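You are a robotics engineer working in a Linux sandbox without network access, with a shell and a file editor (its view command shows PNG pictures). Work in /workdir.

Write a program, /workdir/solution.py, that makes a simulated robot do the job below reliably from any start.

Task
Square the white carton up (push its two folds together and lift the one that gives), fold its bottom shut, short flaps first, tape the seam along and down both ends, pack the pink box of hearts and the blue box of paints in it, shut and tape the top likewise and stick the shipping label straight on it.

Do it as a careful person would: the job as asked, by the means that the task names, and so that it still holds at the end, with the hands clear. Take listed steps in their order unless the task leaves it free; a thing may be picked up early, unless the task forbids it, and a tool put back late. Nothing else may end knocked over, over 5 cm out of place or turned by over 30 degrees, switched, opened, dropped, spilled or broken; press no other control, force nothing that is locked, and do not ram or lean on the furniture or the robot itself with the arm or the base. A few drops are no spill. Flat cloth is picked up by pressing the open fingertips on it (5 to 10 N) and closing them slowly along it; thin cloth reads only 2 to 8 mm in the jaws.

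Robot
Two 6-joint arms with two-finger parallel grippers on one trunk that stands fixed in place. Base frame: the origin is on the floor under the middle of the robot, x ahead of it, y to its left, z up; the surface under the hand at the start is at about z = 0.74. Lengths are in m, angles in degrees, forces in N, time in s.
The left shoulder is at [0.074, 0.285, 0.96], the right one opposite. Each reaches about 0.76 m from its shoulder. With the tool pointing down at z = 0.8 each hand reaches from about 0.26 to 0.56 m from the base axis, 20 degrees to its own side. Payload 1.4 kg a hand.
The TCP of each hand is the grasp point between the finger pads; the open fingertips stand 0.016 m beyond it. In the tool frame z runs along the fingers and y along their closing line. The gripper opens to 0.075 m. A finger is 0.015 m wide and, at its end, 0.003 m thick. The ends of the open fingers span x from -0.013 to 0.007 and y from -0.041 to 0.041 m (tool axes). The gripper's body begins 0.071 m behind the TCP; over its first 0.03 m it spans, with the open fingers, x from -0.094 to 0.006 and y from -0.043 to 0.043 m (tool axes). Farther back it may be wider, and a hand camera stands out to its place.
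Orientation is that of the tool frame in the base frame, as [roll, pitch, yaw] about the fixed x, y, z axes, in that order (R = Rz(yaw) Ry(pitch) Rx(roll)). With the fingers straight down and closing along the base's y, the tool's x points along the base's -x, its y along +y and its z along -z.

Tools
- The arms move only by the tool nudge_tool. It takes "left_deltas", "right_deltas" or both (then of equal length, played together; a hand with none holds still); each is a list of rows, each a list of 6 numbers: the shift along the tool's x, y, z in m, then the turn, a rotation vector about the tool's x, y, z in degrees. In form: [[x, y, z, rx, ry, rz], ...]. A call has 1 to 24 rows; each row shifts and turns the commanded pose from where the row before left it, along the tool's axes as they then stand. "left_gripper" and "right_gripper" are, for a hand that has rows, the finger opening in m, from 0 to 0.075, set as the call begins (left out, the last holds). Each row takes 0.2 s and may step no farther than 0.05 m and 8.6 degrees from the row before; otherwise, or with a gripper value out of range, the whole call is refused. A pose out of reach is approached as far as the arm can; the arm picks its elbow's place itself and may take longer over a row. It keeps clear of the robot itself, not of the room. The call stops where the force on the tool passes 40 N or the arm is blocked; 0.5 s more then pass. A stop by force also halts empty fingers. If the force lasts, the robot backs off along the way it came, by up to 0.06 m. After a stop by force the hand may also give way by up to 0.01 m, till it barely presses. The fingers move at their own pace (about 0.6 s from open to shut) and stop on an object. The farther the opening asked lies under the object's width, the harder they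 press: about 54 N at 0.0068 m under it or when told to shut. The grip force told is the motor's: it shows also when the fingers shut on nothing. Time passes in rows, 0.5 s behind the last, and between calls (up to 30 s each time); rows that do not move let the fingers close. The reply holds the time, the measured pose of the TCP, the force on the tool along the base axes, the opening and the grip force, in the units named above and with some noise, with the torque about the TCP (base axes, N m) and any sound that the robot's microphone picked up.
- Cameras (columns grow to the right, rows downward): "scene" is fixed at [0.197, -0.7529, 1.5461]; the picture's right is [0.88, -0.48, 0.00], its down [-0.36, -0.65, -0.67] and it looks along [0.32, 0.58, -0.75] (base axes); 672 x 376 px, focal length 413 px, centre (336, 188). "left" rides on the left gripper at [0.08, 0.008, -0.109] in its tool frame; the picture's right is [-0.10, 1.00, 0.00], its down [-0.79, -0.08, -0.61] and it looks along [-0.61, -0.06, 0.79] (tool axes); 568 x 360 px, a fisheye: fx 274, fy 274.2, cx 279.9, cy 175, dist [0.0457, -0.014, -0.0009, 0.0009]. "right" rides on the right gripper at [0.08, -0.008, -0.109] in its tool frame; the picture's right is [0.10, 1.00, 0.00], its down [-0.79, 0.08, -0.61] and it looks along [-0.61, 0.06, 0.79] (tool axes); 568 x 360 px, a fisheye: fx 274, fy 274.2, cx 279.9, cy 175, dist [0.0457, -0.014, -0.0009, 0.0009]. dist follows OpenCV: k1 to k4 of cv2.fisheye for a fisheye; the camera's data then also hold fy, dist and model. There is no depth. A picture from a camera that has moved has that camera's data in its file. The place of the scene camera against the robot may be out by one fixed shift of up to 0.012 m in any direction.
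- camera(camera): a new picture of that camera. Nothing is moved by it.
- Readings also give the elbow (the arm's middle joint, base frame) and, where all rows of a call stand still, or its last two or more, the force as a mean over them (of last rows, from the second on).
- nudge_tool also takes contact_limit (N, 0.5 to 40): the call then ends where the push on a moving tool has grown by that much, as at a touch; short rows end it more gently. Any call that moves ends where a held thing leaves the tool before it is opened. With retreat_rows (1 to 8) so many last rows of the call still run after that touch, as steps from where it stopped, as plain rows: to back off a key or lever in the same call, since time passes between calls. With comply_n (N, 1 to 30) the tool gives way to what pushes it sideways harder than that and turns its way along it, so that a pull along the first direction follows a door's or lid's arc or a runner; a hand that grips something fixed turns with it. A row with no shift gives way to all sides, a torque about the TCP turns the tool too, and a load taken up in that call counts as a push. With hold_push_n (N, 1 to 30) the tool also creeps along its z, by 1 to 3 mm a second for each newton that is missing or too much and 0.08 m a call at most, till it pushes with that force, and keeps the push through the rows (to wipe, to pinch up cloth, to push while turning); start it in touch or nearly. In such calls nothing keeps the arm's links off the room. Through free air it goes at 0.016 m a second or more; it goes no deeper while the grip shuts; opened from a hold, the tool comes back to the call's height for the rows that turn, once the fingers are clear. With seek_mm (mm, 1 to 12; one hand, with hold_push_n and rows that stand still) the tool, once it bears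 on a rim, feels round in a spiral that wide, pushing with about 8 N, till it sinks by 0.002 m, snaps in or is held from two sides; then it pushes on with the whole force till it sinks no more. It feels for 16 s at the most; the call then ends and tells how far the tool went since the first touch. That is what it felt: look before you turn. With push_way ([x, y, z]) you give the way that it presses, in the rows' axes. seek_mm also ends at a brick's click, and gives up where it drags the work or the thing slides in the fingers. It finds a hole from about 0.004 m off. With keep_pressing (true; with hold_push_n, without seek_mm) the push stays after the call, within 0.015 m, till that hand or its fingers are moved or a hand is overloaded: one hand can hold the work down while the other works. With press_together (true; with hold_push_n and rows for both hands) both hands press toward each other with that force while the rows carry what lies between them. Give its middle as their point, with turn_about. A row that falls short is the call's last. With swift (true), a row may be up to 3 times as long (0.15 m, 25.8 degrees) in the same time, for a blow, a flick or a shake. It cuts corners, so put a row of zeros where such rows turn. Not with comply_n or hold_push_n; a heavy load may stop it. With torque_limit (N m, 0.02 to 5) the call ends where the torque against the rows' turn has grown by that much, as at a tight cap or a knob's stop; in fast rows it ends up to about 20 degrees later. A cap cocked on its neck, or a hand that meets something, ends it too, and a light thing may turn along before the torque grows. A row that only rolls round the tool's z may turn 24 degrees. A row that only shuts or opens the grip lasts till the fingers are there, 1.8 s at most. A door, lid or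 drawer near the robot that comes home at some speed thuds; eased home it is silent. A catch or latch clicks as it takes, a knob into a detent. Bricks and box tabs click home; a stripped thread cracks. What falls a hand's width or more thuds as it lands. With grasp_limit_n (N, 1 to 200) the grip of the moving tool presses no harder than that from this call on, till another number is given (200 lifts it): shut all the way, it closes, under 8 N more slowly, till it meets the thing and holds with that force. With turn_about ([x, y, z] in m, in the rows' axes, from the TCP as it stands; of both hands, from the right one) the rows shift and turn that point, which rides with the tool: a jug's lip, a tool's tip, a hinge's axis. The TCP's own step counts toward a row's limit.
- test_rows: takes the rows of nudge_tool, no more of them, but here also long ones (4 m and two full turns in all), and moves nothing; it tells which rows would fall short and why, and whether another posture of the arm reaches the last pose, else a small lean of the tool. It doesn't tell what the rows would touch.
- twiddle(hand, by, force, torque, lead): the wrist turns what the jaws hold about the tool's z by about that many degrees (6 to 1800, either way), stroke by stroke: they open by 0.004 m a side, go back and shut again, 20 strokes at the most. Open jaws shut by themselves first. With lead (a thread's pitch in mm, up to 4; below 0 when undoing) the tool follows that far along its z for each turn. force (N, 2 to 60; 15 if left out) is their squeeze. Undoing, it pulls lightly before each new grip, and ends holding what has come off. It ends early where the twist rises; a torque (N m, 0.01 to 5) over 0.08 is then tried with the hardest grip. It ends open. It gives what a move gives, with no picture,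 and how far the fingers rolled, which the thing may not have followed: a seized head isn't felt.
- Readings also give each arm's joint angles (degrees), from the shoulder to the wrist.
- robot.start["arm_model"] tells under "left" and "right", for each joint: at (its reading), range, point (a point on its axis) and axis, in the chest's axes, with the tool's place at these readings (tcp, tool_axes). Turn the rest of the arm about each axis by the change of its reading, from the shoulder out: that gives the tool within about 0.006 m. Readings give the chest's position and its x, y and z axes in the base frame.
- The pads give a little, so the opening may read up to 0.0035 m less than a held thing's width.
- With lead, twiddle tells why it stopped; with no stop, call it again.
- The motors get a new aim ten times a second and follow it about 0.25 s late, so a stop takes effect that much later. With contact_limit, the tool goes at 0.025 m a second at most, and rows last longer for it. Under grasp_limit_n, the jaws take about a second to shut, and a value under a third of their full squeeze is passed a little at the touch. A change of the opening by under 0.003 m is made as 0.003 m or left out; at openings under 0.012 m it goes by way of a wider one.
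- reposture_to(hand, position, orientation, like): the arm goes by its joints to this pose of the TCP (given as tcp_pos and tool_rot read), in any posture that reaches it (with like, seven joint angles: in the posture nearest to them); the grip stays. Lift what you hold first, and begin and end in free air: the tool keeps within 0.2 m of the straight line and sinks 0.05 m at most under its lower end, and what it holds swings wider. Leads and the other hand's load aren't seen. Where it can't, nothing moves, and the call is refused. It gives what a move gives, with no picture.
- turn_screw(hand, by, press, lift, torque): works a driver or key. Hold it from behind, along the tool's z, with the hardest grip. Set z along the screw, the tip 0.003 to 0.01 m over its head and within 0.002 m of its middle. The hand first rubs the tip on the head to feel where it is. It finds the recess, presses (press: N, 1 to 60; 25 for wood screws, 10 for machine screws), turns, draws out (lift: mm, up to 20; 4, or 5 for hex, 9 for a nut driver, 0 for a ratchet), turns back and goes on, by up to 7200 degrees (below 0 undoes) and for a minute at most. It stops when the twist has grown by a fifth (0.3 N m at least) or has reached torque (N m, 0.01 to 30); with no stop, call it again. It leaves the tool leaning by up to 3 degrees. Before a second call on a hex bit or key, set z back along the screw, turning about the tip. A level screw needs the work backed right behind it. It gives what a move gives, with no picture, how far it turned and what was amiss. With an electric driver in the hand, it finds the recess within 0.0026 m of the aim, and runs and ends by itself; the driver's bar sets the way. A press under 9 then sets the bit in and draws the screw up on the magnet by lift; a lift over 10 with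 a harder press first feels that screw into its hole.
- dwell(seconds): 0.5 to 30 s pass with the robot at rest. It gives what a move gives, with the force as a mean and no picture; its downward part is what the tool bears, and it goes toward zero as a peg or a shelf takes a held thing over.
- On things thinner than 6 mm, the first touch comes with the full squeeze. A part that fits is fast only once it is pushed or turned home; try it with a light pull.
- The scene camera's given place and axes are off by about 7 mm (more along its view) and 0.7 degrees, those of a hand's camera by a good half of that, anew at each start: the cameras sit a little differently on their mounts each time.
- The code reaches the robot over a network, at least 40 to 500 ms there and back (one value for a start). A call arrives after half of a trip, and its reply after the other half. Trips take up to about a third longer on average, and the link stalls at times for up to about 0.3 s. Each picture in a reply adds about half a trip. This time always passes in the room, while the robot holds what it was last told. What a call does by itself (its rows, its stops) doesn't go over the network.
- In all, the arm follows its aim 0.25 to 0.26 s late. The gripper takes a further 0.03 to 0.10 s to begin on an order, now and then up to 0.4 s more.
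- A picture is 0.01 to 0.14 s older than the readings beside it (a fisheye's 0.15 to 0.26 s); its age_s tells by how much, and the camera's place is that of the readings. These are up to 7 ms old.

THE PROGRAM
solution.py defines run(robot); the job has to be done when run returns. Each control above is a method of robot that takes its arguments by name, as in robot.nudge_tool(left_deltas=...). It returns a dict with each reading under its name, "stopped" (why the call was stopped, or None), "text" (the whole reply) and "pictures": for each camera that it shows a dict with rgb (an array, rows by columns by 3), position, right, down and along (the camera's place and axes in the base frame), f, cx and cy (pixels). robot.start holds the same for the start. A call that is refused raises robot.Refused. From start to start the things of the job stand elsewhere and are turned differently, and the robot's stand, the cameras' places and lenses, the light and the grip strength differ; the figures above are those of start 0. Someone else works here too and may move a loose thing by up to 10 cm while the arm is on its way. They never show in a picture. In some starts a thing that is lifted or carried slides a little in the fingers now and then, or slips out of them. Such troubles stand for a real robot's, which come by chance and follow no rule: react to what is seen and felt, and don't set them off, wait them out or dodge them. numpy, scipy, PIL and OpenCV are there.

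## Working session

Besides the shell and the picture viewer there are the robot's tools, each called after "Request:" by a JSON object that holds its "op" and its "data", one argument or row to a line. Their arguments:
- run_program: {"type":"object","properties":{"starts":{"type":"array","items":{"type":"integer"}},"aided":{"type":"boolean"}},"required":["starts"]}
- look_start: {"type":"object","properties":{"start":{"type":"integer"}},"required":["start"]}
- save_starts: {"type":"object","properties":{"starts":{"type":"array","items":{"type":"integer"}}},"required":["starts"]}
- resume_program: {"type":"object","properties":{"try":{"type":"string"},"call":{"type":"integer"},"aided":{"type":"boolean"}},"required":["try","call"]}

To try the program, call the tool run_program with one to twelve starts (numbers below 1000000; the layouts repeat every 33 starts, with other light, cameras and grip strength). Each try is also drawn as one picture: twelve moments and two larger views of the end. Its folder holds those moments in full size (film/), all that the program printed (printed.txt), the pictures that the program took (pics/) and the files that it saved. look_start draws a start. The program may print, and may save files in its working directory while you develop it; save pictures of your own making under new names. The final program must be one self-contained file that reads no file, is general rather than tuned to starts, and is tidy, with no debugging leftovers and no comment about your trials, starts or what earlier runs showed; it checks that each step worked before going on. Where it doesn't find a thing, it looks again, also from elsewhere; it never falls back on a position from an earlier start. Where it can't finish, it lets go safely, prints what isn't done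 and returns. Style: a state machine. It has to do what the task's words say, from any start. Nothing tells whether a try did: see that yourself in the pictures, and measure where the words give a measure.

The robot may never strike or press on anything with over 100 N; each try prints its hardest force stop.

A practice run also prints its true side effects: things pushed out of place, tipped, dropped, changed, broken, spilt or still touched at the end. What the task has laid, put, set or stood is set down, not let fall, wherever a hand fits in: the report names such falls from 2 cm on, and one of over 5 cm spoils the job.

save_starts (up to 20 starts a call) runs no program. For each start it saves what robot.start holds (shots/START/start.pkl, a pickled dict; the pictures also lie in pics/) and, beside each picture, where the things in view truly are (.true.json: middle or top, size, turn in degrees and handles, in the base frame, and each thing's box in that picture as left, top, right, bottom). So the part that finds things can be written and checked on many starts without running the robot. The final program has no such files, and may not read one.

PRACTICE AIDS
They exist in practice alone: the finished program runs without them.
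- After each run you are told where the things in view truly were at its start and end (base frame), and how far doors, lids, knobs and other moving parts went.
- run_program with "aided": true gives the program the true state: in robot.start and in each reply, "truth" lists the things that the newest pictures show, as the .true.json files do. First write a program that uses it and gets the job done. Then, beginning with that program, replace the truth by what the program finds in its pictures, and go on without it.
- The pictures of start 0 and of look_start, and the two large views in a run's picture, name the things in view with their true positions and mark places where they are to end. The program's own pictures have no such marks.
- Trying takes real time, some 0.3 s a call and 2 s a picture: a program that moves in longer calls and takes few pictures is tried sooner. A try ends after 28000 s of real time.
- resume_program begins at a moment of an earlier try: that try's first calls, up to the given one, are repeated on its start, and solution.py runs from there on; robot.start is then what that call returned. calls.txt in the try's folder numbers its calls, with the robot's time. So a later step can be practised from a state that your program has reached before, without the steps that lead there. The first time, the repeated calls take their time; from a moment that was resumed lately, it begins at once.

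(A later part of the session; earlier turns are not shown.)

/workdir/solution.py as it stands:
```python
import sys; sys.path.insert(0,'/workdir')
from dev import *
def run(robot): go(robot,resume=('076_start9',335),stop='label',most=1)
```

```bash
cd /workdir && cat src/f_carton.py src/g_scene.py src/h_carrying.py
```

```text
# ---------------------------------------------------------------- the opened carton

HALF_LENGTH, HALF_WIDTH = LENGTH / 2 + CARD, WIDTH / 2 + CARD
RIM_HEIGHT = {'lying': TABLE + 2 * HALF_WIDTH, 'bottom up': TABLE + LONG_FLAP + HEIGHT + 0.002,
              'upright': TABLE + HEIGHT + 0.003}


@dataclass
class Carton:
    """The carton as a tube: lying on its front wall, standing on its top flaps, or upright.

    Its state is x, y, the bearing of u (along the seam, to the robot's right), the angle from u to the end walls,
    and how far the upper flaps are folded in: right, left (the short ones), back and front (the long ones).
    """
    stance: str
    state: np.ndarray

    @property
    def u(self):
        return heading(self.state[2])

    @property
    def v(self):
        return heading(self.state[2] + 90)

    @property
    def rim(self):
        return at_height(self.state, RIM_HEIGHT[self.stance])

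    @property
    def flaps(self):
        return self.state[4:]

    def at(self, along, across=0.0, up=0.0):
        return self.rim + along * self.u + across * self.v + up * Z

    def strip(self, start, end):
        """Rows of points across the carton, along a line between two places given from the middle of its rim."""
        return self.rim + np.linspace(start, end, 50)[:, None] + np.linspace(-0.056, 0.056, 15)[:, None] * self.v

    def shape(self, state):
        long, short = HALF_LENGTH * X, HALF_WIDTH * heading(state[3])
        walls = [(long, short, SHORT_FLAP, CARD), (-long, -short, SHORT_FLAP, CARD),
                 (short, -long, LONG_FLAP, 0), (-short, long, LONG_FLAP, 0)]
        faces, depth = [], HEIGHT + 0.003
        for (middle, half, flap, drop), fold in zip(walls, state[4:]):
            inward, hinge = unit(np.cross(Z, half)), half - 0.006 * unit(half) * (0.6 + drop / CARD)
            faces += [quad(middle - drop * Z, half, (drop - depth) * Z),
                      quad(middle - drop * Z, hinge, flap * (cos(fold) * Z + sin(fold) * inward))]
            if self.stance != 'upright':
                faces.append(quad(middle - depth * Z, hinge, (drop - flap + 0.001) * Z))
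        if self.stance == 'upright':
            faces.append(quad(-short - depth * Z, long, 2 * short))
        if self.stance == 'lying':
            return posed((faces + short + depth / 2 * Z) @ turn(X, -90) + TABLE * Z, state)
        return posed(faces + RIM_HEIGHT[self.stance] * Z, state)

    def block(self):
        corners = self.shape(self.state).reshape(-1, 3) @ turn(Z, self.state[2])
        low, high = corners.min(0), corners.max(0)
        return Block(turn(Z, self.state[2]) @ (low + high) / 2, high - low, self.state[2])


def taped_share(views, strip, outward):
    """How much of a strip lies under tape, which is browner than the card on either side of it."""
    taped = np.zeros(len(strip), bool)
    for view in views:
        if unit(view.position - strip.mean((0, 1))) @ outward > 0.3:
            red, _, blue = np.moveaxis(view.sample(np.float32(view.rgb), view.project(strip)) + 6, -1, 0)
            brown = np.where(view.shows(strip), np.log(red / blue), np.nan)
            taped |= brown[:, 6:9].min(1) > np.fmin.reduce(brown[:, [0, 1, -2, -1]], 1) + 0.22
    return taped.mean()


def tape_lengths(carton, views):
    """The length of tape down the right wall, along the seam and down the left wall."""
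    end, down = HALF_LENGTH * carton.u, -0.08 * Z
    lines = [(end, end + down, carton.u), (0.96 * end, -0.96 * end, Z), (-end, down - end, -carton.u)]
    return vec(*(norm(b - a) * taped_share(views, carton.strip(a, b), outward) for a, b, outward in lines))


# ---------------------------------------------------------------- what is where

# Poses (x, y, z, bearing, tilt, roll) of the left and right hand from which the table is first looked over.
SURVEY = [((0.36, 0.23, 0.90, -80, 5, -90), (0.31, -0.19, 0.90, -60, 30, -65)),
          ((0.44, -0.05, 0.95, -5, 35, 45), (0.36, -0.46, 0.90, -35, 10, -45)),
          ((0.42, 0.24, 0.91, 35, 40, 90), (0.45, -0.10, 1.00, 70, 35, 35)),
          ((0.50, 0.25, 0.98, -20, 20, 40), (0.47, -0.43, 0.93, 35, 30, 100)),
          ((0.34, 0.37, 0.88, -55, 5, -65), (0.48, -0.20, 0.94, -10, 15, 45)),
          ((0.49, 0.19, 0.94, -50, 40, -60), (0.47, -0.44, 0.94, -65, 30, 25)),
          ((0.28, 0.11, 0.92, -60, 30, -70), (0.48, -0.16, 0.90, 20, 35, 95)),
          ((0.44, 0.20, 0.99, 35, 30, -30), (0.45, -0.51, 0.92, -60, 20, 20)),
          ((0.47, 0.23, 0.91, 35, 5, -35), (0.44, -0.59, 0.95, -30, 25, 55))]
WELL_SEEN, PLAINLY_SEEN = 0.6, 0.7


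def pose_aim(pose):
    return Aim(vec(*pose[:3]), tool(*pose[3:]))


def rest(name):
    """Where a hand waits, out of the way of the other."""
    return pose_aim((0.36, 0.34 * SIDES[name], 0.95, 0, 15, 0))


class Scene:
    """Where the things were last seen, and the ways to look for them."""

    def __init__(self, rig):
        self.rig = rig
        self.places = {}
        self.carton = None
        self.packed = []
        self.front = self.left_end = None

    def note(self, name, place):
        self.places[name] = place
        self.rig.obstacles[name] = block_at(place, *ROOM[name])

    def note_carton(self, carton):
        self.carton = carton
        self.rig.obstacles['carton'] = carton.block()

    def forget(self, name):
        self.rig.obstacles.pop(name, None)

    def lost(self):
        """The things that have left a hand unseen."""
        return [name for name in self.places if name not in self.rig.obstacles and name in GRIPS and name not in self.packed]

    def room(self, points, ignore=()):
        """How far points are from the robot's body and from the things on the table."""
        blocks = [block for name, block in self.rig.obstacles.items() if name not in ('table', *ignore)]
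        return np.min([block.distance(points) for block in blocks + ROBOT_BODY], 0)

    def survey(self):
        rig, views = self.rig, []
        rig.obstacles['unknown'] = Block(vec(0.6, 0, TABLE), vec(0.9, 2, 0.18))
        for poses in SURVEY:
            rig.travel(*map(pose_aim, poses))
            views += [rig.look('left'), rig.look('right')]
        views.append(rig.look('scene'))
        marks = calibrate(rig, views)
        self.front, self.left_end = find_table(views)
        for name in FINDERS:
            self.find(name, rig.arms.values(), views=views)
        self.forget('unknown')
        rig.obstacles['leaflet'] = find_leaflet(marks, [rig.obstacles[name] for name in FINDERS])

    def pictures(self, point):
        return [self.rig.look(camera) for camera in ['scene'] + [name for name, arm in self.rig.arms.items()
                                                                 if arm.faces(point)]]

    def look_again(self, arm, point, views, way=None):
        self.rig.travel(**{arm.name: self.rig.vantage(arm, point, views, way)}, jaws={arm.name: OPEN})
        return views + [self.rig.look(arm.name)]

    def find(self, name, free=(), views=None):
        """Finds a loose thing, first near where it was. Free hands go to look from elsewhere if need be."""
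        last, free = self.places.get(name), list(free)
        views = views or self.pictures(at_height(last, TABLE))

        def allowed(points, reach):
            inside = anywhere(points) if last is None else near(last, reach)(points)
            return inside & ~near(self.places['gun'], 0.14)(points) if name in BOXES else inside

        for attempt in range(5):
            found = FINDERS[name](views, partial(allowed, reach=0.13 + 0.1 * attempt))
            if found.support > WELL_SEEN and found.doubt[:2].max() < 0.0015:
                self.note(name, found.state)
                return found.state
            if not free:
                break
            centre = found.state if last is None or attempt % 2 else last
            views = self.look_again(free[attempt % len(free)], at_height(centre, TABLE), views)
        raise Setback(f'the {name} was not found')

    def still_at(self, name, place, tolerance, free):
        """Whether a thing lies where it was, seen without taking a hand away."""
        aims = [arm.aim for arm in free]
        shift = self.find(name, free) - place
        stayed = all(arm.aim is aim for arm, aim in zip(free, aims))
        return stayed and norm(shift[:2]) < tolerance and abs(wrap(shift[2], 180)) < 500 * tolerance

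    def measure(self, expected, spread, free=(), views=None):
        """Fits the carton to new pictures, starting from how it is expected, then from guesses round that."""
        free, middle = list(free), expected.rim - 0.04 * Z
        views, guess = views or self.pictures(middle), expected.state
        for attempt in range(4):
            found = fit(expected.shape, guess, spread, views, 'card')
            for noise in self.rig.random.normal(size=(6 + 8 * attempt, len(spread))):
                if found.support < PLAINLY_SEEN:
                    other = fit(expected.shape, expected.state + (2 + attempt) * noise * spread, spread, views, 'card')
                    found = max(found, other, key=lambda each: each.support)
            if found.support > WELL_SEEN and found.doubt[:2].max() < 0.0012:
                self.note_carton(replace(expected, state=found.state))
                return self.carton
            if not free:
                break
            views, guess = self.look_again(free[attempt % len(free)], middle, views), found.state
        raise Setback('the carton is not as expected')

    def views_of_ends(self):
        """Pictures that show the carton's top and both its end walls."""
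        views = []
        for arm in self.rig.arms.values():
            outward = -arm.side * self.carton.u
            points = self.carton.strip(HALF_LENGTH * outward, HALF_LENGTH * outward - 0.07 * Z)
            for _ in range(3):
                views = self.look_again(arm, points.mean((0, 1)), views, unit(-outward - 0.7 * Z))
                if views[-1].shows(points).mean() > 0.97:
                    break
        return views + [self.rig.look('scene')]


# ---------------------------------------------------------------- carrying the boxes and the gun

HOVER, CARRY = 0.04, 0.045


@dataclass
class Grip:
    """How a thing is taken, and the load that it is in its own frame, whose origin lies on the table."""
    opening: float
    width: float
    squeeze: float
    load: Load


def box_grip(name, size):
    middle = size[2] / 2 * Z
    return Grip(OPEN, size[1], 15, Load(name, 0.7, middle, beads(middle - 0.042 * X, middle + 0.042 * X, 0.024, 5)))


GRIPS = {name: box_grip(name, size) for name, (size, _) in BOXES.items()}
GRIPS['gun'] = Grip(0.06, 0.021, 200, Load('gun', 4.5, vec(0.075, 0.02, 0.029), np.vstack([
    beads((-0.09, 0, 0), (0.03, 0, 0), 0.017, 5), beads((0.15, -0.015, 0), GUN_ROLLER, 0.028, 2),
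    [(*GUN_ROLL + 0.03 * heading(angle), 0.03) for angle in range(0, 360, 45)]]) + (0, 0, 0.029, 0)))


def outline(size):
    """Points round a footprint."""
    faces = box_faces((*-size[:2] / 2, 0), (*size[:2] / 2, TABLE - 0.1))[-1:]
    return np.vstack([faces[0], edge_points(faces, np.full(4, 7))[0]])


class Carrier:
    """Picks things up and sets them down with one hand."""

    def __init__(self, scene, hand):
        self.scene, self.rig, self.arm = scene, scene.rig, scene.rig.arms[hand]
        self.taken = None

    def go(self, way, **options):
        self.rig.move(**{self.arm.name: way}, **options)

    def grasp_cost(self, name, grasp):
        margin = self.arm.margin(grasp, grasp.by(0.06 * Z))
        if margin < 3:
            return np.inf
        spheres = self.arm.spheres(self.arm.angles(grasp), GRIPS[name].opening)
        room = (self.scene.room(spheres[:, :3], (name, 'sheet')) - spheres[:, 3]).min()
        return max(12 - margin, 0) / 10 + 200 * max(0.008 - room, 0)

    def pick(self, name, planner):
        """Takes a thing by the grasp that a planner gives first, once it is seen to lie under the hand."""
        arm, grip = self.arm, GRIPS[name]
        for _ in range(4):
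            place, plan = self.scene.places[name], planner()
            self.rig.travel(**{arm.name: plan[0].by(HOVER * Z)}, jaws={arm.name: grip.opening})
            if self.scene.still_at(name, place, 0.008, [arm]):
                break
        else:
            raise Setback(f'the {name} does not keep still')
        grasp = plan[0].by((self.scene.places[name] - place) * LEVEL)
        self.go(grasp.by(0.025 * Z))
        self.go(grasp, times=2)
        self.rig.grip(grip.squeeze, **{arm.name: 0})
        if abs(arm.gap - grip.width) > 0.007:
            raise Setback(f'the {name} is not in the jaws')
        origin = (at_height(self.scene.places[name], TABLE) - arm.p) @ arm.R
        axes = grasp.R.T @ turn(Z, place[2])
        arm.load = replace(grip.load, centre=origin + axes @ grip.load.centre, spheres=placed(grip.load.spheres, origin, axes))
        self.taken = name, grasp, self.scene.places[name]
        self.scene.forget(name)
        self.go(grasp.by(CARRY * Z), free=True)
        return plan

    def let_go(self, release, opening):
        self.go(release.by(0.012 * Z), times=2)
        self.go(release.by(-0.002 * Z), gain=0)
        self.arm.load = None
        self.go(release, gain=0)
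        self.rig.grip(**{self.arm.name: opening})

    def put(self, name, release, spot):
        self.rig.travel(**{self.arm.name: release.by(CARRY * Z)})
        self.let_go(release, GRIPS[name].opening)
        self.go(release.by(0.06 * Z), free=True)
        self.scene.note(name, spot)
        self.scene.find(name, [self.arm])

    def put_down(self):
        """Sets what the hand holds down where it was taken."""
        if self.arm.load:
            self.put(*self.taken)


def box_grasp(name, place, flip, tilt, lean=0, offset=0.0, base=TABLE):
    """The jaws across a box, tilted along it and leant across it, off its middle toward the hand's camera."""
    top = at_height(place, base + BOXES[name][0][2] - 0.004) - offset * heading(place[2] + flip)
    return Aim(top, turn(Z, place[2] + flip) @ turn(X, lean) @ tool(0, tilt), ZERO)


class Boxes(Carrier):
    """Takes the boxes out of the way, and later into the carton."""

    def best_grasp(self, name, place, flip, tilt, offset=0.0):
        grasps = [(abs(lean) / 10, box_grasp(name, place, flip, tilt, lean, offset)) for lean in (0, -8, 8, -18, 18)]
        return min(((cost + self.grasp_cost(name, grasp), grasp) for cost, grasp in grasps), key=lambda pair: pair[0])

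    def intrusion(self, name, place, keep_out):
        """How far a box at this place reaches into a block, beyond the table, or too near other things."""
        points = posed(outline(BOXES[name][0]), place)
        return max(-keep_out.distance(points).min(), self.scene.front + 0.015 - points[:, 0].min(),
                   points[:, 1].max() - self.scene.left_end + 0.005, 0.025 - self.scene.room(points, [name]).min())

    def plan_shift(self, name, keep_out):
        """Grasps that take a box from its place to a handy one outside a block."""
        place = self.scene.places[name]

        def spot_cost(spot):
            reach = norm((spot - shoulder(1))[:2])
            return (60 * max(self.intrusion(name, spot, keep_out), 0) + 12 * max(reach - 0.42, 0.2 - reach, 0)
                    + spot[0] + spot[1] + abs(spot[2] + 60) / 300)

        spots = [vec(*spot) for spot in product(np.arange(self.scene.front + 0.04, 0.6, 0.02),
                                                np.arange(0.18, 0.44, 0.016), range(-90, 1, 18))]
        plans, spots = [], sorted(spots, key=spot_cost)[:30:3]
        for flip, tilt in product((0, 180), range(-20, 51, 10)):
            cost, grasp = self.best_grasp(name, place, flip, tilt)
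            for spot, spot_flip in product(spots, (0, 180)) if np.isfinite(cost) else ():
                release_cost, release = self.best_grasp(name, spot, spot_flip, tilt)
                plans.append((cost + release_cost + abs(tilt) / 40 + 2 * spot_cost(spot), grasp, release, spot))
        return cheapest(plans, f'the {name} is out of reach')

    def shift(self, name, keep_out):
        self.put(name, *self.pick(name, partial(self.plan_shift, name, keep_out))[1:])

    def plan_packing(self, name):
        """A grasp and a release in the carton. The lower box is held so that the camera passes outside the flap."""
        carton, lower = self.scene.carton, name == PACKING_ORDER[0]
        base = TABLE + 2 * CARD + (0 if lower else BOXES[PACKING_ORDER[0]][0][2])
        offset, plans = 0.022 if lower else 0.01, []
        for flip, tilt in product((0, 180), (-7, -2, 4) if lower else (-7, 0, 6)):
            cost, grasp = self.best_grasp(name, self.scene.places[name], flip, tilt, offset)
            release = box_grasp(name, carton.state[:3], 0, min(tilt, -5) if lower else tilt, 0, offset, base)
            plans.append((cost + abs(tilt - (-7 if lower else 2)) / 10, grasp, release))
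        return cheapest(plans, f'the {name} cannot be taken upright')

    def pack(self, name):
        release = self.pick(name, partial(self.plan_packing, name))[1]
        heights = np.linspace(self.scene.carton.rim[2] + LONG_FLAP + 0.055, release.p[2] + 0.025, 5)
        way = [self.arm.eased(replace(release, p=at_height(release.p, z))) for z in heights]
        self.rig.travel(left=way[0])
        self.go(way[0])
        self.go(way[1:], step=0.015)
        self.let_go(self.arm.eased(release), BOXES[name][0][1] + 0.016)
        self.go(way[::-1], step=0.02, free=True)


def gun_grasp(place, tilt, backward=False):
    return Aim(at_height(place, GUN_HEIGHT), tool(place[2] + 180 * backward, tilt), ZERO)


class Gun(Carrier):
    """Turns the gun so that it can be taken for taping, which is with the hand's camera over the roll."""

    def plan_move(self, spots, spot_cost):
        place, plans = self.scene.places['gun'], []
        for tilt, backward in product(range(0, 51, 8), (False, True)):
            grasp = gun_grasp(place, tilt, backward)
            cost = self.grasp_cost('gun', grasp) + abs(tilt - 8) / 40
            for spot in spots if np.isfinite(cost) else ():
                release = gun_grasp(spot, tilt, backward)
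                plans.append((cost + self.grasp_cost('gun', release) + spot_cost(spot), grasp, release, spot))
        return cheapest(plans, 'the gun is out of reach')

    def parking_cost(self, spot):
        roll, nose = posed(np.array([GUN_ROLL, GUN_ROLLER]), spot)
        astray = max(self.scene.front + 0.07 - roll[0], -0.52 - roll[1], roll[1] + 0.43, nose[1] + 0.35,
                     0.05 - self.scene.room(at_height(nose, TABLE), ['gun']), 0)
        margin = self.arm.margin(*(gun_grasp(spot, slant, True).by(up * Z) for slant in (0, 9) for up in (0, 0.06)))
        return 100 * astray + max(16 - margin, 0) / 4 + abs(spot[2] - 65) / 100

    def turn_round(self):
        spots = sorted((vec(*spot) for spot in product(np.arange(0.28, 0.46, 0.02), np.arange(-0.6, -0.47, 0.02),
                                                       range(40, 90, 6))), key=self.parking_cost)[:24]
        self.put('gun', *self.pick('gun', partial(self.plan_move, spots, self.parking_cost))[1:])

    def lies_handy(self):
        return self.parking_cost(self.scene.places['gun']) < 3

    def plan_taking(self, slant):
        grasp = gun_grasp(self.scene.places['gun'], slant, True)
        return cheapest([(self.grasp_cost('gun', grasp), grasp)], 'the gun does not lie handy')

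    def take(self, slant):
        self.pick('gun', partial(self.plan_taking, slant))

    def put_back(self, home):
        self.put('gun', *self.pick('gun', partial(self.plan_move, [home], lambda spot: 0))[1:])
```

```bash
cd /workdir && cat src/i_opening.py src/e_things.py && cat rs lt && cat dev.py
```

```text
# ---------------------------------------------------------------- opening and moving the carton

SHEET_PRESS = 7
FRONT_CORNER = vec(-0.013, 0, 0.016)  # of the fingertips
SPAN = WIDTH + CARD / 2


def in_step(*poses):
    """Ways for both hands, from poses of both."""
    return {name: [pose[name] for pose in poses] for name in SIDES}


def clamp(middle, u, dip, splay, roll, out=0.0, force=0.0):
    """Both shut hands point at the end walls, splayed toward a direction that dips below the horizontal."""
    aims, toward = {}, cos(dip) * np.cross(Z, u) - sin(dip) * Z
    for name, side in SIDES.items():
        inward = side * u
        R = frame(cos(splay) * inward + sin(splay) * toward, toward) @ turn(Z, -side * roll)
        aims[name] = Aim(middle - (HALF_LENGTH + out) * inward, R, force=force * (inward + 0.05 * Z))
    return aims


class Handling:
    """Slides, opens, stands up and turns over the carton."""

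    def __init__(self, scene):
        self.scene, self.rig = scene, scene.rig
        self.left, self.right = self.rig.left, self.rig.right

    def depth_of_work(self, size, y):
        """How far ahead a footprint lies best: well on the table and clear of the feeder."""
        def cost(x):
            room = self.scene.room(posed(outline(size), vec(x, y, 0)), ('sheet', 'carton', 'gun', *BOXES)).min()
            return abs(x - max(0.43, self.scene.front + 0.11)) + 5 * max(0.012 - room, 0)

        return min(np.arange(0.34, 0.48, 0.005), key=cost)

    def sheet_goal(self):
        return vec(self.depth_of_work(vec(SHEET[1], 0.46), -0.02), -0.075, -90)

    def closing_place(self, stance):
        return vec(self.depth_of_work(vec(0.22, 0.3), -0.06), TAPING[stance].y + 0.008, -91)

    def turning_place(self):
        return vec(self.depth_of_work(vec(0.26, 0.22), 0), 0, -90)

    def packing_place(self):
        return vec(max(0.38, self.scene.front + 0.065), 0.02, -90)

    def presses(self, arm, points):
        """Fingertips on the sheet at these points, as upright as the arm's reach allows, or None."""
        for lean in (5, 11, 17, 22):
            aims = [Aim(point, arm.leaning(point, lean)) for point in points]
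            if arm.margin(*aims, aims[0].by(0.03 * Z)) > 8 and min(p[0] for p in points) > self.scene.front + 0.02:
                return aims
        return None

    def stroke(self, start, end):
        """Ways for the hands that take the sheet from one place to another; one hand cannot turn it."""
        places = np.linspace(start, end, 4)

        def way(arm, offset):
            return self.presses(arm, [at_height(place, TABLE + 0.009) + turn(Z, place[2] - start[2]) @ offset
                                      for place in places])

        across = 0.09 * heading(90 - (end[2] - start[2]) / 2)
        ways = {name: way(arm, arm.side * across) for name, arm in self.rig.arms.items()}
        if all(ways.values()):
            return ways
        for lead, (name, arm) in product((0, 0.04, 0.08), self.rig.arms.items()) if end[2] == start[2] else ():
            aims = way(arm, lead * unit((end - start) * LEVEL))
            if aims:
                return {name: aims}
        return None

    def next_stroke(self, goal):
        start = self.scene.places['sheet']
        points = outline(SHEET)

        def cost(end):
            way = np.array([posed(points, place) for place in np.linspace(start, end, 7)])
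            room = self.scene.room(way, ['sheet']).min(1)
            return (abs(wrap(end[2] - goal[2])) / 100 + norm((end - goal)[:2])
                    + 30 * np.maximum(min(0.012, room[0]) - room, 0).max())

        turning = np.clip(wrap(goal[2] - start[2]), -45, 45)
        ends = [vec(goal[0] + dx, goal[1] + dy, start[2] + share * turning) for dx, dy, share in
                product(np.arange(-0.06, 0.07, 0.03), np.arange(-0.12, 0.07, 0.03), (1, 0.5, 0))]
        for end in sorted(ends, key=cost):
            ways = self.stroke(start, end)
            if ways:
                return ways, end
        raise Setback('the flat carton is out of reach')

    def slide_sheet(self, goal):
        rig, start = self.rig, self.scene.places['sheet']
        ways, end = self.next_stroke(goal)
        rig.travel(**{name: ways[name][0].by(0.03 * Z) if name in ways else rest(name) for name in SIDES},
                   jaws=dict.fromkeys(SIDES, 0))
        if not self.scene.still_at('sheet', start, 0.015, rig.arms.values()):
            return
        rig.move(**{name: way[0].by(0.01 * Z) for name, way in ways.items()})
        rig.move(**{name: way[0].pushing(-SHEET_PRESS * Z) for name, way in ways.items()}, gain=0)
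        rig.move(**{name: [aim.pushing(2 * unit(aim.p - way[0].p) - SHEET_PRESS * Z, Z) for aim in way[1:]]
                    for name, way in ways.items()}, times=3, step=0.015)
        rig.move(**{name: rig.arms[name].here().by(0.06 * Z) for name in ways}, free=True)
        self.scene.note('sheet', end)
        self.scene.find('sheet', rig.arms.values())

    def stop(self, carton, tilt, out):
        """The left fingertips on the table beside the left fold."""
        return Aim(at_height(carton.at(-HALF_LENGTH - out), TABLE + 0.002), tool(carton.state[2], tilt, -90))

    def set_down(self, **aims):
        """Sets fingertips straight down on the table; gives where they stand."""
        self.rig.move(**{name: aim.by(0.007 * Z) for name, aim in aims.items()}, times=2)
        self.rig.move(**aims, gain=0)
        self.rig.move(**{name: aim.pushing(-3 * Z) for name, aim in aims.items()}, gain=0)
        return [self.rig.arms[name].here(aim.at) for name, aim in aims.items()]

    def lift_fold(self, tilt):
        """Pushes the two folds together and lifts the right one. Gives the tube as it is then expected."""
        rig = self.rig
        for _ in range(3):
            place = self.scene.places['sheet']
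            tube = Carton('lying', np.r_[place - (WIDTH / 2) * heading(place[2]), 25, np.zeros(4)])
            u, stop = tube.u, self.stop(tube, 38, 0.007)
            poke = Aim(at_height(tube.at(HALF_LENGTH + WIDTH + 0.012), TABLE + 0.02 * sin(tilt)),
                       tool(place[2] + 180, tilt), FRONT_CORNER)
            rig.travel(stop.by(0.04 * Z), poke.by(0.04 * Z), jaws={'left': 0, 'right': 0.06})
            if self.scene.still_at('sheet', place, 0.004, rig.arms.values()):
                break
        else:
            raise Setback('the flat carton does not keep still')
        stop, poke = self.set_down(left=stop, right=poke)
        rig.move(right=poke.by(0.001 * Z), gain=0)
        rig.move(stop.pushing(-3 * Z), poke.by(0.001 * Z - 0.02 * u).pushing(-2 * u), gain=0.3, step=0.01)
        rig.move(stop.pushing(5 * u - 3 * Z), self.right.aim.pushing(-8 * u, u), gain=0.3, times=2)
        hinge = self.right.point(FRONT_CORNER) - SPAN * u
        self.scene.forget('sheet')
        for angle, push in ((3, 10), (5, 14), (7, 18), (11, 19), (18, 17), (28, 12), (42, 7), (58, 4), (76, 2.5)):
            outward, onward = cos(angle) * u + sin(angle) * Z, cos(angle) * Z - sin(angle) * u
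            rig.move(stop.pushing(max(push * cos(angle) - 2, 0) * u - 3 * Z),
                     Aim(hinge + SPAN * outward, poke.R, poke.at, 0.7 * onward - push * outward, outward),
                     gain=0.4, step=0.012, angle=3)
        rig.move(stop, [replace(poke, p=hinge + radius * (cos(angle) * u + sin(angle) * Z))
                        for angle, radius in ((58, SPAN), (40, SPAN + 0.01), (32, SPAN + 0.05))], free=True)
        rig.move(left=stop.by(0.03 * Z - 0.02 * u), free=True)
        return tube

    def over_bend(self, tube):
        """Leans the tube over so far that it springs back square. The right jaws straddle its upper corner."""
        rig, u, start = self.rig, tube.u, tube.state[3]
        hinge, gap, tilt = at_height(tube.at(HALF_LENGTH - CARD / 2), TABLE + CARD / 2), 0.05, 30

        def corner(angle, out=0.0, press=0.0):
            behind = gap * (cos(tilt) + sin(tilt) * cos(max(angle, 60)) / sin(max(angle, 60)))
            p = hinge + SPAN * (cos(angle) * u + sin(angle) * Z) + (CARD / 2 + out - behind) * u
            return Aim(p + (0.006 * (press == 0) + out) * Z, tool(tube.state[2] + 180, tilt, 90), TIP + gap / 2 * Y,
                       -press * Z)

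        stop = self.stop(tube, 50, 0.006)
        rig.travel(stop.by(0.04 * Z - 0.02 * u), corner(start, 0.035), jaws={'left': 0, 'right': gap})
        stop = self.set_down(left=stop)[0].pushing(-3 * Z)
        rig.move(right=corner(start, 0.008))
        for angles in np.array_split(np.linspace(start, 108, 12), 3):
            rig.move(right=[corner(angle) for angle in angles], gain=0.5, step=0.015)
        rig.move(right=corner(110, press=3), gain=0.3)
        rig.move(left=[stop.pushing(ZERO).by(0.006 * Z - 0.012 * u), stop.pushing(ZERO).by(0.03 * Z - 0.12 * u)],
                 free=True)
        for angle in (120, 130, 137):
            rig.move(right=corner(angle, press=3), gain=0.4, step=0.012)
        rig.move(right=[corner(angle) for angle in (125, 110, 95, 80)] + [corner(76, 0.04)], free=True, step=0.02)
        return replace(tube, state=np.r_[tube.state[:3], 84, np.zeros(4)])

    def tumble(self, carton, grasp, poses, place, height, lift):
        """Lifts the carton by its end walls, turns it through poses of the clamp, and sets it down at a place."""
        rig, landing, u = self.rig, at_height(place, height), heading(place[2])
        rig.travel(**clamp(grasp + 0.01 * Z, carton.u, *poses[0] + 10 * Y, 0.025), jaws=dict.fromkeys(SIDES, 0))
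        rig.move(**clamp(grasp, carton.u, *poses[0], 0.01), times=2)
        for force in (3, 7):
            rig.move(**clamp(grasp, carton.u, *poses[0], 0, force), gain=0)
        out = norm(self.left.point() - self.right.point()) / 2 - HALF_LENGTH
        if abs(out) > 0.012:
            raise Setback('the carton is not between the hands')
        self.scene.forget('carton')
        way = [clamp(at_height(grasp + share * (landing - grasp), height + lift), unit(carton.u + share * (u - carton.u)),
                     *pose, out, 7) for share, pose in zip(np.linspace(0, 1, len(poses)), poses)]
        rig.move(**way[0], gain=0, step=0.015)
        for first in range(1, len(way), 5):
            rig.move(**in_step(*way[first:first + 5]), gain=0, step=0.015)
        for up in (0.012, -0.008):
            rig.move(**clamp(landing + up * Z, u, *poses[-1], out, 7), gain=0, step=0.015)
        rig.move(**clamp(landing, u, *poses[-1], 0.01), free=True)
        rig.move(**in_step(clamp(landing, u, *poses[-1], 0.03), clamp(landing + 0.03 * Z, u, *poses[-1] + 12 * Y, 0.05)),
                 free=True)

    def stand_up(self, tube):
        """Stands the lying tube on its top flaps, which point away from the robot."""
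        place = self.closing_place('bottom up')
        self.tumble(tube, at_height(tube.at(HALF_WIDTH * cos(tube.state[3]), -0.002), TABLE + HALF_WIDTH),
                    np.linspace((50, 15, -15), (65, 15, 61), 11), place, TABLE + SHEET[1] / 2 + 0.002, 0.033)
        return Carton('bottom up', np.r_[place, tube.state[3], np.zeros(4)])

    def turn_over(self, carton):
        place = self.packing_place()
        self.tumble(carton, carton.at(0, 0, -0.07), np.linspace((37, 15, 10), (70, 15, 153), 21), place,
                    TABLE + 0.073, 0.082)
        return Carton('upright', np.r_[place, 90, np.zeros(4)])

    def shift(self, carton, place):
        grasp = carton.at(0, 0, -0.03)
        self.tumble(carton, grasp, np.full((2, 3), (65, 15, 95)), place, grasp[2], 0.014)
        return replace(carton, state=np.r_[place, carton.state[3:]])


# ---------------------------------------------------------------- the things

LENGTH, WIDTH, HEIGHT, CARD = 0.2, 0.14, 0.1, 0.0035
LONG_FLAP, SHORT_FLAP = 0.07, 0.066
SHEET = vec(LENGTH + WIDTH + CARD, HEIGHT + 2 * LONG_FLAP, 0.011)
BOXES = {'pink box': (vec(0.115, 0.055, 0.04), 'red'), 'blue box': (vec(0.12, 0.048, 0.035), 'blue')}
PACKING_ORDER = list(BOXES)
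LABEL = vec(0.1, 0.06, 0)
FEEDER = vec(0.12, 0.118, 0.075)
FEEDER_BEHIND_LABEL = 0.033

# The gun's frame has its origin where the handle is gripped, x toward the roller and z up as it lies.
GUN_HEIGHT = TABLE + 0.029
GUN_ROLLER, GUN_ROLL = vec(0.192, -0.029, 0), vec(0.088, 0.0275, 0)
GUN_FACES = np.vstack([box_faces((-0.1, -0.0105, -0.015), (0.027, 0.0105, 0.015)),
                       disc_faces(GUN_ROLL + 0.025 * Z, 0.037)])


def block_at(place, size, shift=ZERO):
    """The block of a thing that stands on the table, reaching down into it."""
    return Block(at_height(place, TABLE + size[2] - 0.2) + turn(Z, place[2]) @ shift, at_height(size, 0.4), place[2])


def anywhere(points):
    return (np.abs(points[..., 1] + 0.1) < 0.65) & (points[..., 0] < 0.78)


def near(place, distance):
    return lambda points: norm(points[..., :2] - place[:2]) < distance


def sheet_shape(place):
    """The two upper panels of the flat carton."""
    left, crease, right = vec(-SHEET[0] / 2, 0, 0.006), vec(WIDTH - SHEET[0] / 2, 0, 0.011), vec(SHEET[0] / 2, 0, 0.011)
    half = SHEET[1] / 2 * Y
    return posed(np.array([quad(left, half, crease - left), quad(crease, half, right - crease)]) + TABLE * Z, place)


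def find_sheet(views, allowed):
    """The flat carton's middle, and the bearing from its short upper panel to its long one."""
    slit = np.array([(u, w * side, TABLE + 0.01) for u in np.linspace(-0.036, -0.024, 9)
                     for w in np.linspace(0.06, 0.11, 10) for side in (1, -1)])

    def slit_darkness(found):
        points = posed(slit, found.state)
        shades = [view.sample(view.rgb, view.project(points))[view.shows(points), 1] for view in views]
        return np.mean([1 - np.percentile(s, 15) / np.percentile(s, 85) for s in shades if len(s) > 40] or 0)

    guess = search(views, [('white', TABLE + 0.01, rectangle(*SHEET[:2], 0.03))], 0.25, allowed)
    return max((fit(sheet_shape, guess - flip * Z, (0.01, 0.01, 4), views, 'white') for flip in (0, 180)),
               key=slit_darkness)


def box_shape(name, base=TABLE):
    size = BOXES[name][0]
    return lambda place: posed(box_faces((*-size[:2] / 2, base), (*size[:2] / 2, base + size[2])), place)


def find_box(name, views, allowed):
    size, colour = BOXES[name]

    def border(along, across):
        return rectangle(*size[:2] + 0.004, 0.03)(along, across) - 2 * within(along, across, *size[:2] - 0.012)

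    layers = [(colour, TABLE + size[2] - 0.002, border), ('white', TABLE + size[2], rectangle(*size[:2] - 0.014, 0.008))]
    return fit(box_shape(name), search(views, layers, 0.1, allowed), (0.008, 0.008, 8), views, colour)


def gun_shape(place):
    return posed(GUN_FACES + GUN_HEIGHT * Z, place)


def find_gun(views, allowed):
    def core(along, across):
        radius = np.hypot(along - GUN_ROLL[0], across - GUN_ROLL[1])
        return 2.0 * (radius < 0.036) - (radius < 0.054)

    layers = [('red', GUN_HEIGHT + 0.026, core),
              ('red', GUN_HEIGHT + 0.012, lambda along, across: rectangle(0.12, 0.026)(along + 0.038, across))]
< truncated lines 298-363 >
...r pad pushes back flap; then L stop, R pushes front; L holds both.
#!/bin/bash
# ./rs run call [extra go() arguments]
cat > solution.py <<F
import sys; sys.path.insert(0,'/workdir')
from ${M:-dev} import *
def run(robot): go(robot,${1:+resume=('$1',$2),}$3)
F
#!/bin/bash
# log without the bottom flaps
W=230 ./lg "$@" | sed 's/ BW=9[0-9]//; s/ [BFLR]b=\(90\|89\)//g; s/ t90//; s/ [BFLR]t=90//g; s/roll:[0-9]* //; s/go:[0-9]* //' | grep -v "^ *fit \(red\|blue\)"
"dev harness: logs, pickles the job at each state, resumes"
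import prog,pickle,sys,os,copy,traceback
from prog import *
np.set_printoptions(precision=3,suppress=True,linewidth=200)
S=dict(n=0,truth={},job=None,fresh={},t=0)
def log(*a):
    with open('log.txt','a') as f: print(*a,file=f)
def brief(T):
    o=[]
    for n,t in T.items():
        if 'now' in t and n.startswith('white'):
            w=n.split()
            if len(w)>4 and abs(t['now'])<1.5: continue
            if len(w)==4 and w[2]!='back': continue
            o.append(w[2][0].upper()+(w[3][0] if len(w)>4 else 'W')+'=%.0f'%t['now'])
    s=' '.join(sorted(o,key=lambda a:(a[1],a[0])))
    if 'white carton' in T: t=T['white carton'];s+=" |%d %d %d"%tuple(round(x*1e3) for x in t['centre'])+f" y{t['yaw']:.0f} t{t['tilt']}"
    return s
def push(a):
    "force at the aim point, from the joints' deflection"
    rd=inverse(a.side,*a.reading)[0];tau=STIFFNESS*(inverse(a.side,*a.command)[0]-rd-a.friction*a.sense)-a.work_torque(a.q,None)
    Jp=jacobian(a.side,a.q,a.point(a.aim.at))[:3];w=1/np.array([0.4,1.0,1.2,0.15,0.1,0.1])
    return np.linalg.lstsq(Jp.T*w[:,None],tau*w,rcond=None)[0]
def where():
    fr=[f for f in traceback.extract_stack() if f.filename.endswith(('prog.py','solution.py')) and f.name not in('call','send','move','travel','grip','look','work','enter','run','after_stop','<lambda>','<listcomp>')]
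    return '/'.join(f.name for f in fr[-2:])+':%d'%fr[-1].lineno if fr else ''
class Robot:
    def __init__(s,r): s.r=r;s.start=r.start;s.Refused=r.Refused;s.see(r.start)
    def see(s,reply):
        if 'truth' in reply:
            S['fresh']={t['name']:t for t in reply['truth']};S['truth'].update(S['fresh'])
    def __getattr__(s,name):
        def f(**k):
            try: reply=getattr(s.r,name)(**k)
            except s.r.Refused as e: log('REFUSED',e);raise
            S['n']+=1;s.see(reply);S['t']=reply.get('time_s',S['t']);S['hands']=[h for h in SIDES if h+'_deltas' in k]
            if name=='camera': log(f"#{S['n']} pic {k['camera']} {where()}")
            return reply
        return f
_call=Rig.call;_send=Rig.send
def call(rig,control,**k):
    reply=_call(rig,control,**k);S['reply']=reply
    S.setdefault('odd',[]).extend(l[:150] for l in reply['text'].split('\n') if not l.startswith(('left_','right_','time_s','chest','left joints','right joints','stops so')))
    return reply
def send(rig,poses,jaws,**k):
    r=_send(rig,poses,jaws,**k);o=[]
    for h in poses:
        a=rig.arms[h];A=a.aim;c=poses[h][-1];d=norm(c[0]-a.reading[0])
        lag=f" L{d*1e3:.0f}/{np.abs(inverse(a.side,*c)[0]-inverse(a.side,*a.reading)[0]).max():.0f}" if d>0.04 else ''
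        o.append(f"{h[0]} e{((a.point(A.at)-A.p)*1000).round().astype(int).tolist()} {norm(turn_between(A.R,a.R)):.0f}d F{push(a).round().astype(int).tolist()} R{norm(np.array(S['reply'][h+'_contact_force'])):.0f} g{a.gap*1e3:.0f}{lag}".replace(', ',' '))
    odd=S.pop('odd',[])
    A=list(rig.arms.values());cm=[arm_spheres(a.side,inverse(a.side,*(poses[a.name][-1] if a.name in poses else a.command))[0],hand_spheres(a.gap)) for a in A];ms=[arm_spheres(a.side,inverse(a.side,*a.reading)[0],hand_spheres(a.gap)) for a in A]
    G=[sphere_gap(a,b)*1e3 for a,b in((ms[0],ms[1]),(ms[0],cm[1]),(cm[0],ms[1]),(cm[0],cm[1]))]
    if min(G)<35: o.append('G%.0f/%.0f/%.0f/%.0f'%tuple(G))
    log(f"#{S['n']} {S['t']:.0f}s {where()}",' '.join(o),brief(S['fresh']),*(['>>',odd] if odd else []))
    return r
Rig.call=call;Rig.send=send
_look=Rig.look
def look(rig,camera):
    v=_look(rig,camera);v.n=S['n'];v.truth=dict(S['fresh'])
    c=copy.copy(v);c.rgb=cv2.imencode('.png',v.rgb)[1];c.free=cv2.imencode('.png',v.free)[1]
    with open('views.pkl','ab') as f: pickle.dump(c,f)
    return v
Rig.look=look
def views(run):
    out=[]
    with open(f'/workdir/runs/{run}/views.pkl','rb') as f:
        while True:
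            try: v=pickle.load(f)
            except EOFError: return out
            v.rgb=cv2.imdecode(v.rgb,-1);v.free=cv2.imdecode(v.free,-1);out.append(v)
def save(job,state):
    r=job.rig.robot;job.rig.robot=None
    pickle.dump((job,state,S['truth']),open(f"job_{S['n']}.pkl",'wb'));job.rig.robot=r
def load(run,n=None):
    import glob
    if n is None: n=max(int(f.split('_')[-1][:-4]) for f in glob.glob(f'/workdir/runs/{run}/job_*.pkl'))
    return pickle.load(open(f'/workdir/runs/{run}/job_{n}.pkl','rb'))
class Halt(BaseException): pass
def halt(): raise Halt
def go(robot,resume=None,stop=None,state=None,then=None,cls=None,most=9):
    cls=cls or Job;r=Robot(robot)
    if resume:
        job,st,T=load(*resume);job.__class__=cls;job.rig.robot=r;S['n']=resume[1];S['truth']={**T,**S['truth']};state=state or st
    else: job=cls(r)
    job.scene.__dict__.setdefault('packed',[]);job.__dict__.setdefault('gun_home',getattr(job.gun,'home',None))
    S['job']=job;_enter=cls.enter
    def enter(self,st):
        save(self,st);msg=f"== #{S['n']} {S['t']:.0f}s {st}";log(msg)
        if st==stop: raise Halt
        try: return _enter(self,st)
        except Setback as e: log('!! SETBACK',where(),e,'line',traceback.extract_tb(e.__traceback__)[-1].lineno);S['bad']=S.get('bad',0)+1;(S['bad']>most) and (save(self,None),halt());raise
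    cls.enter=enter
    try: job.work(state or 'survey');save(job,None)
    except Halt: pass
    except Exception: log(traceback.format_exc());print(traceback.format_exc()[-120:]);save(job,None);return
    if then: then(job);save(job,None)
_fit=prog.fit
def fit(shape,guess,spread,views,colour,*a,**k):
    f=_fit(shape,guess,spread,views,colour,*a,**k)
    if S['job']: log(f"   fit {colour} {''.join(v.camera[0] for v in views)[:6]} s{f.support:.2f}",(f.state*np.r_[1e3,1e3,np.ones(len(f.state)-2)]).round(0).astype(int).tolist(),'+-',(f.doubt*np.r_[1e3,1e3,np.ones(len(f.state)-2)]).round(1).tolist()[:4])
    return f
prog.fit=fit
```

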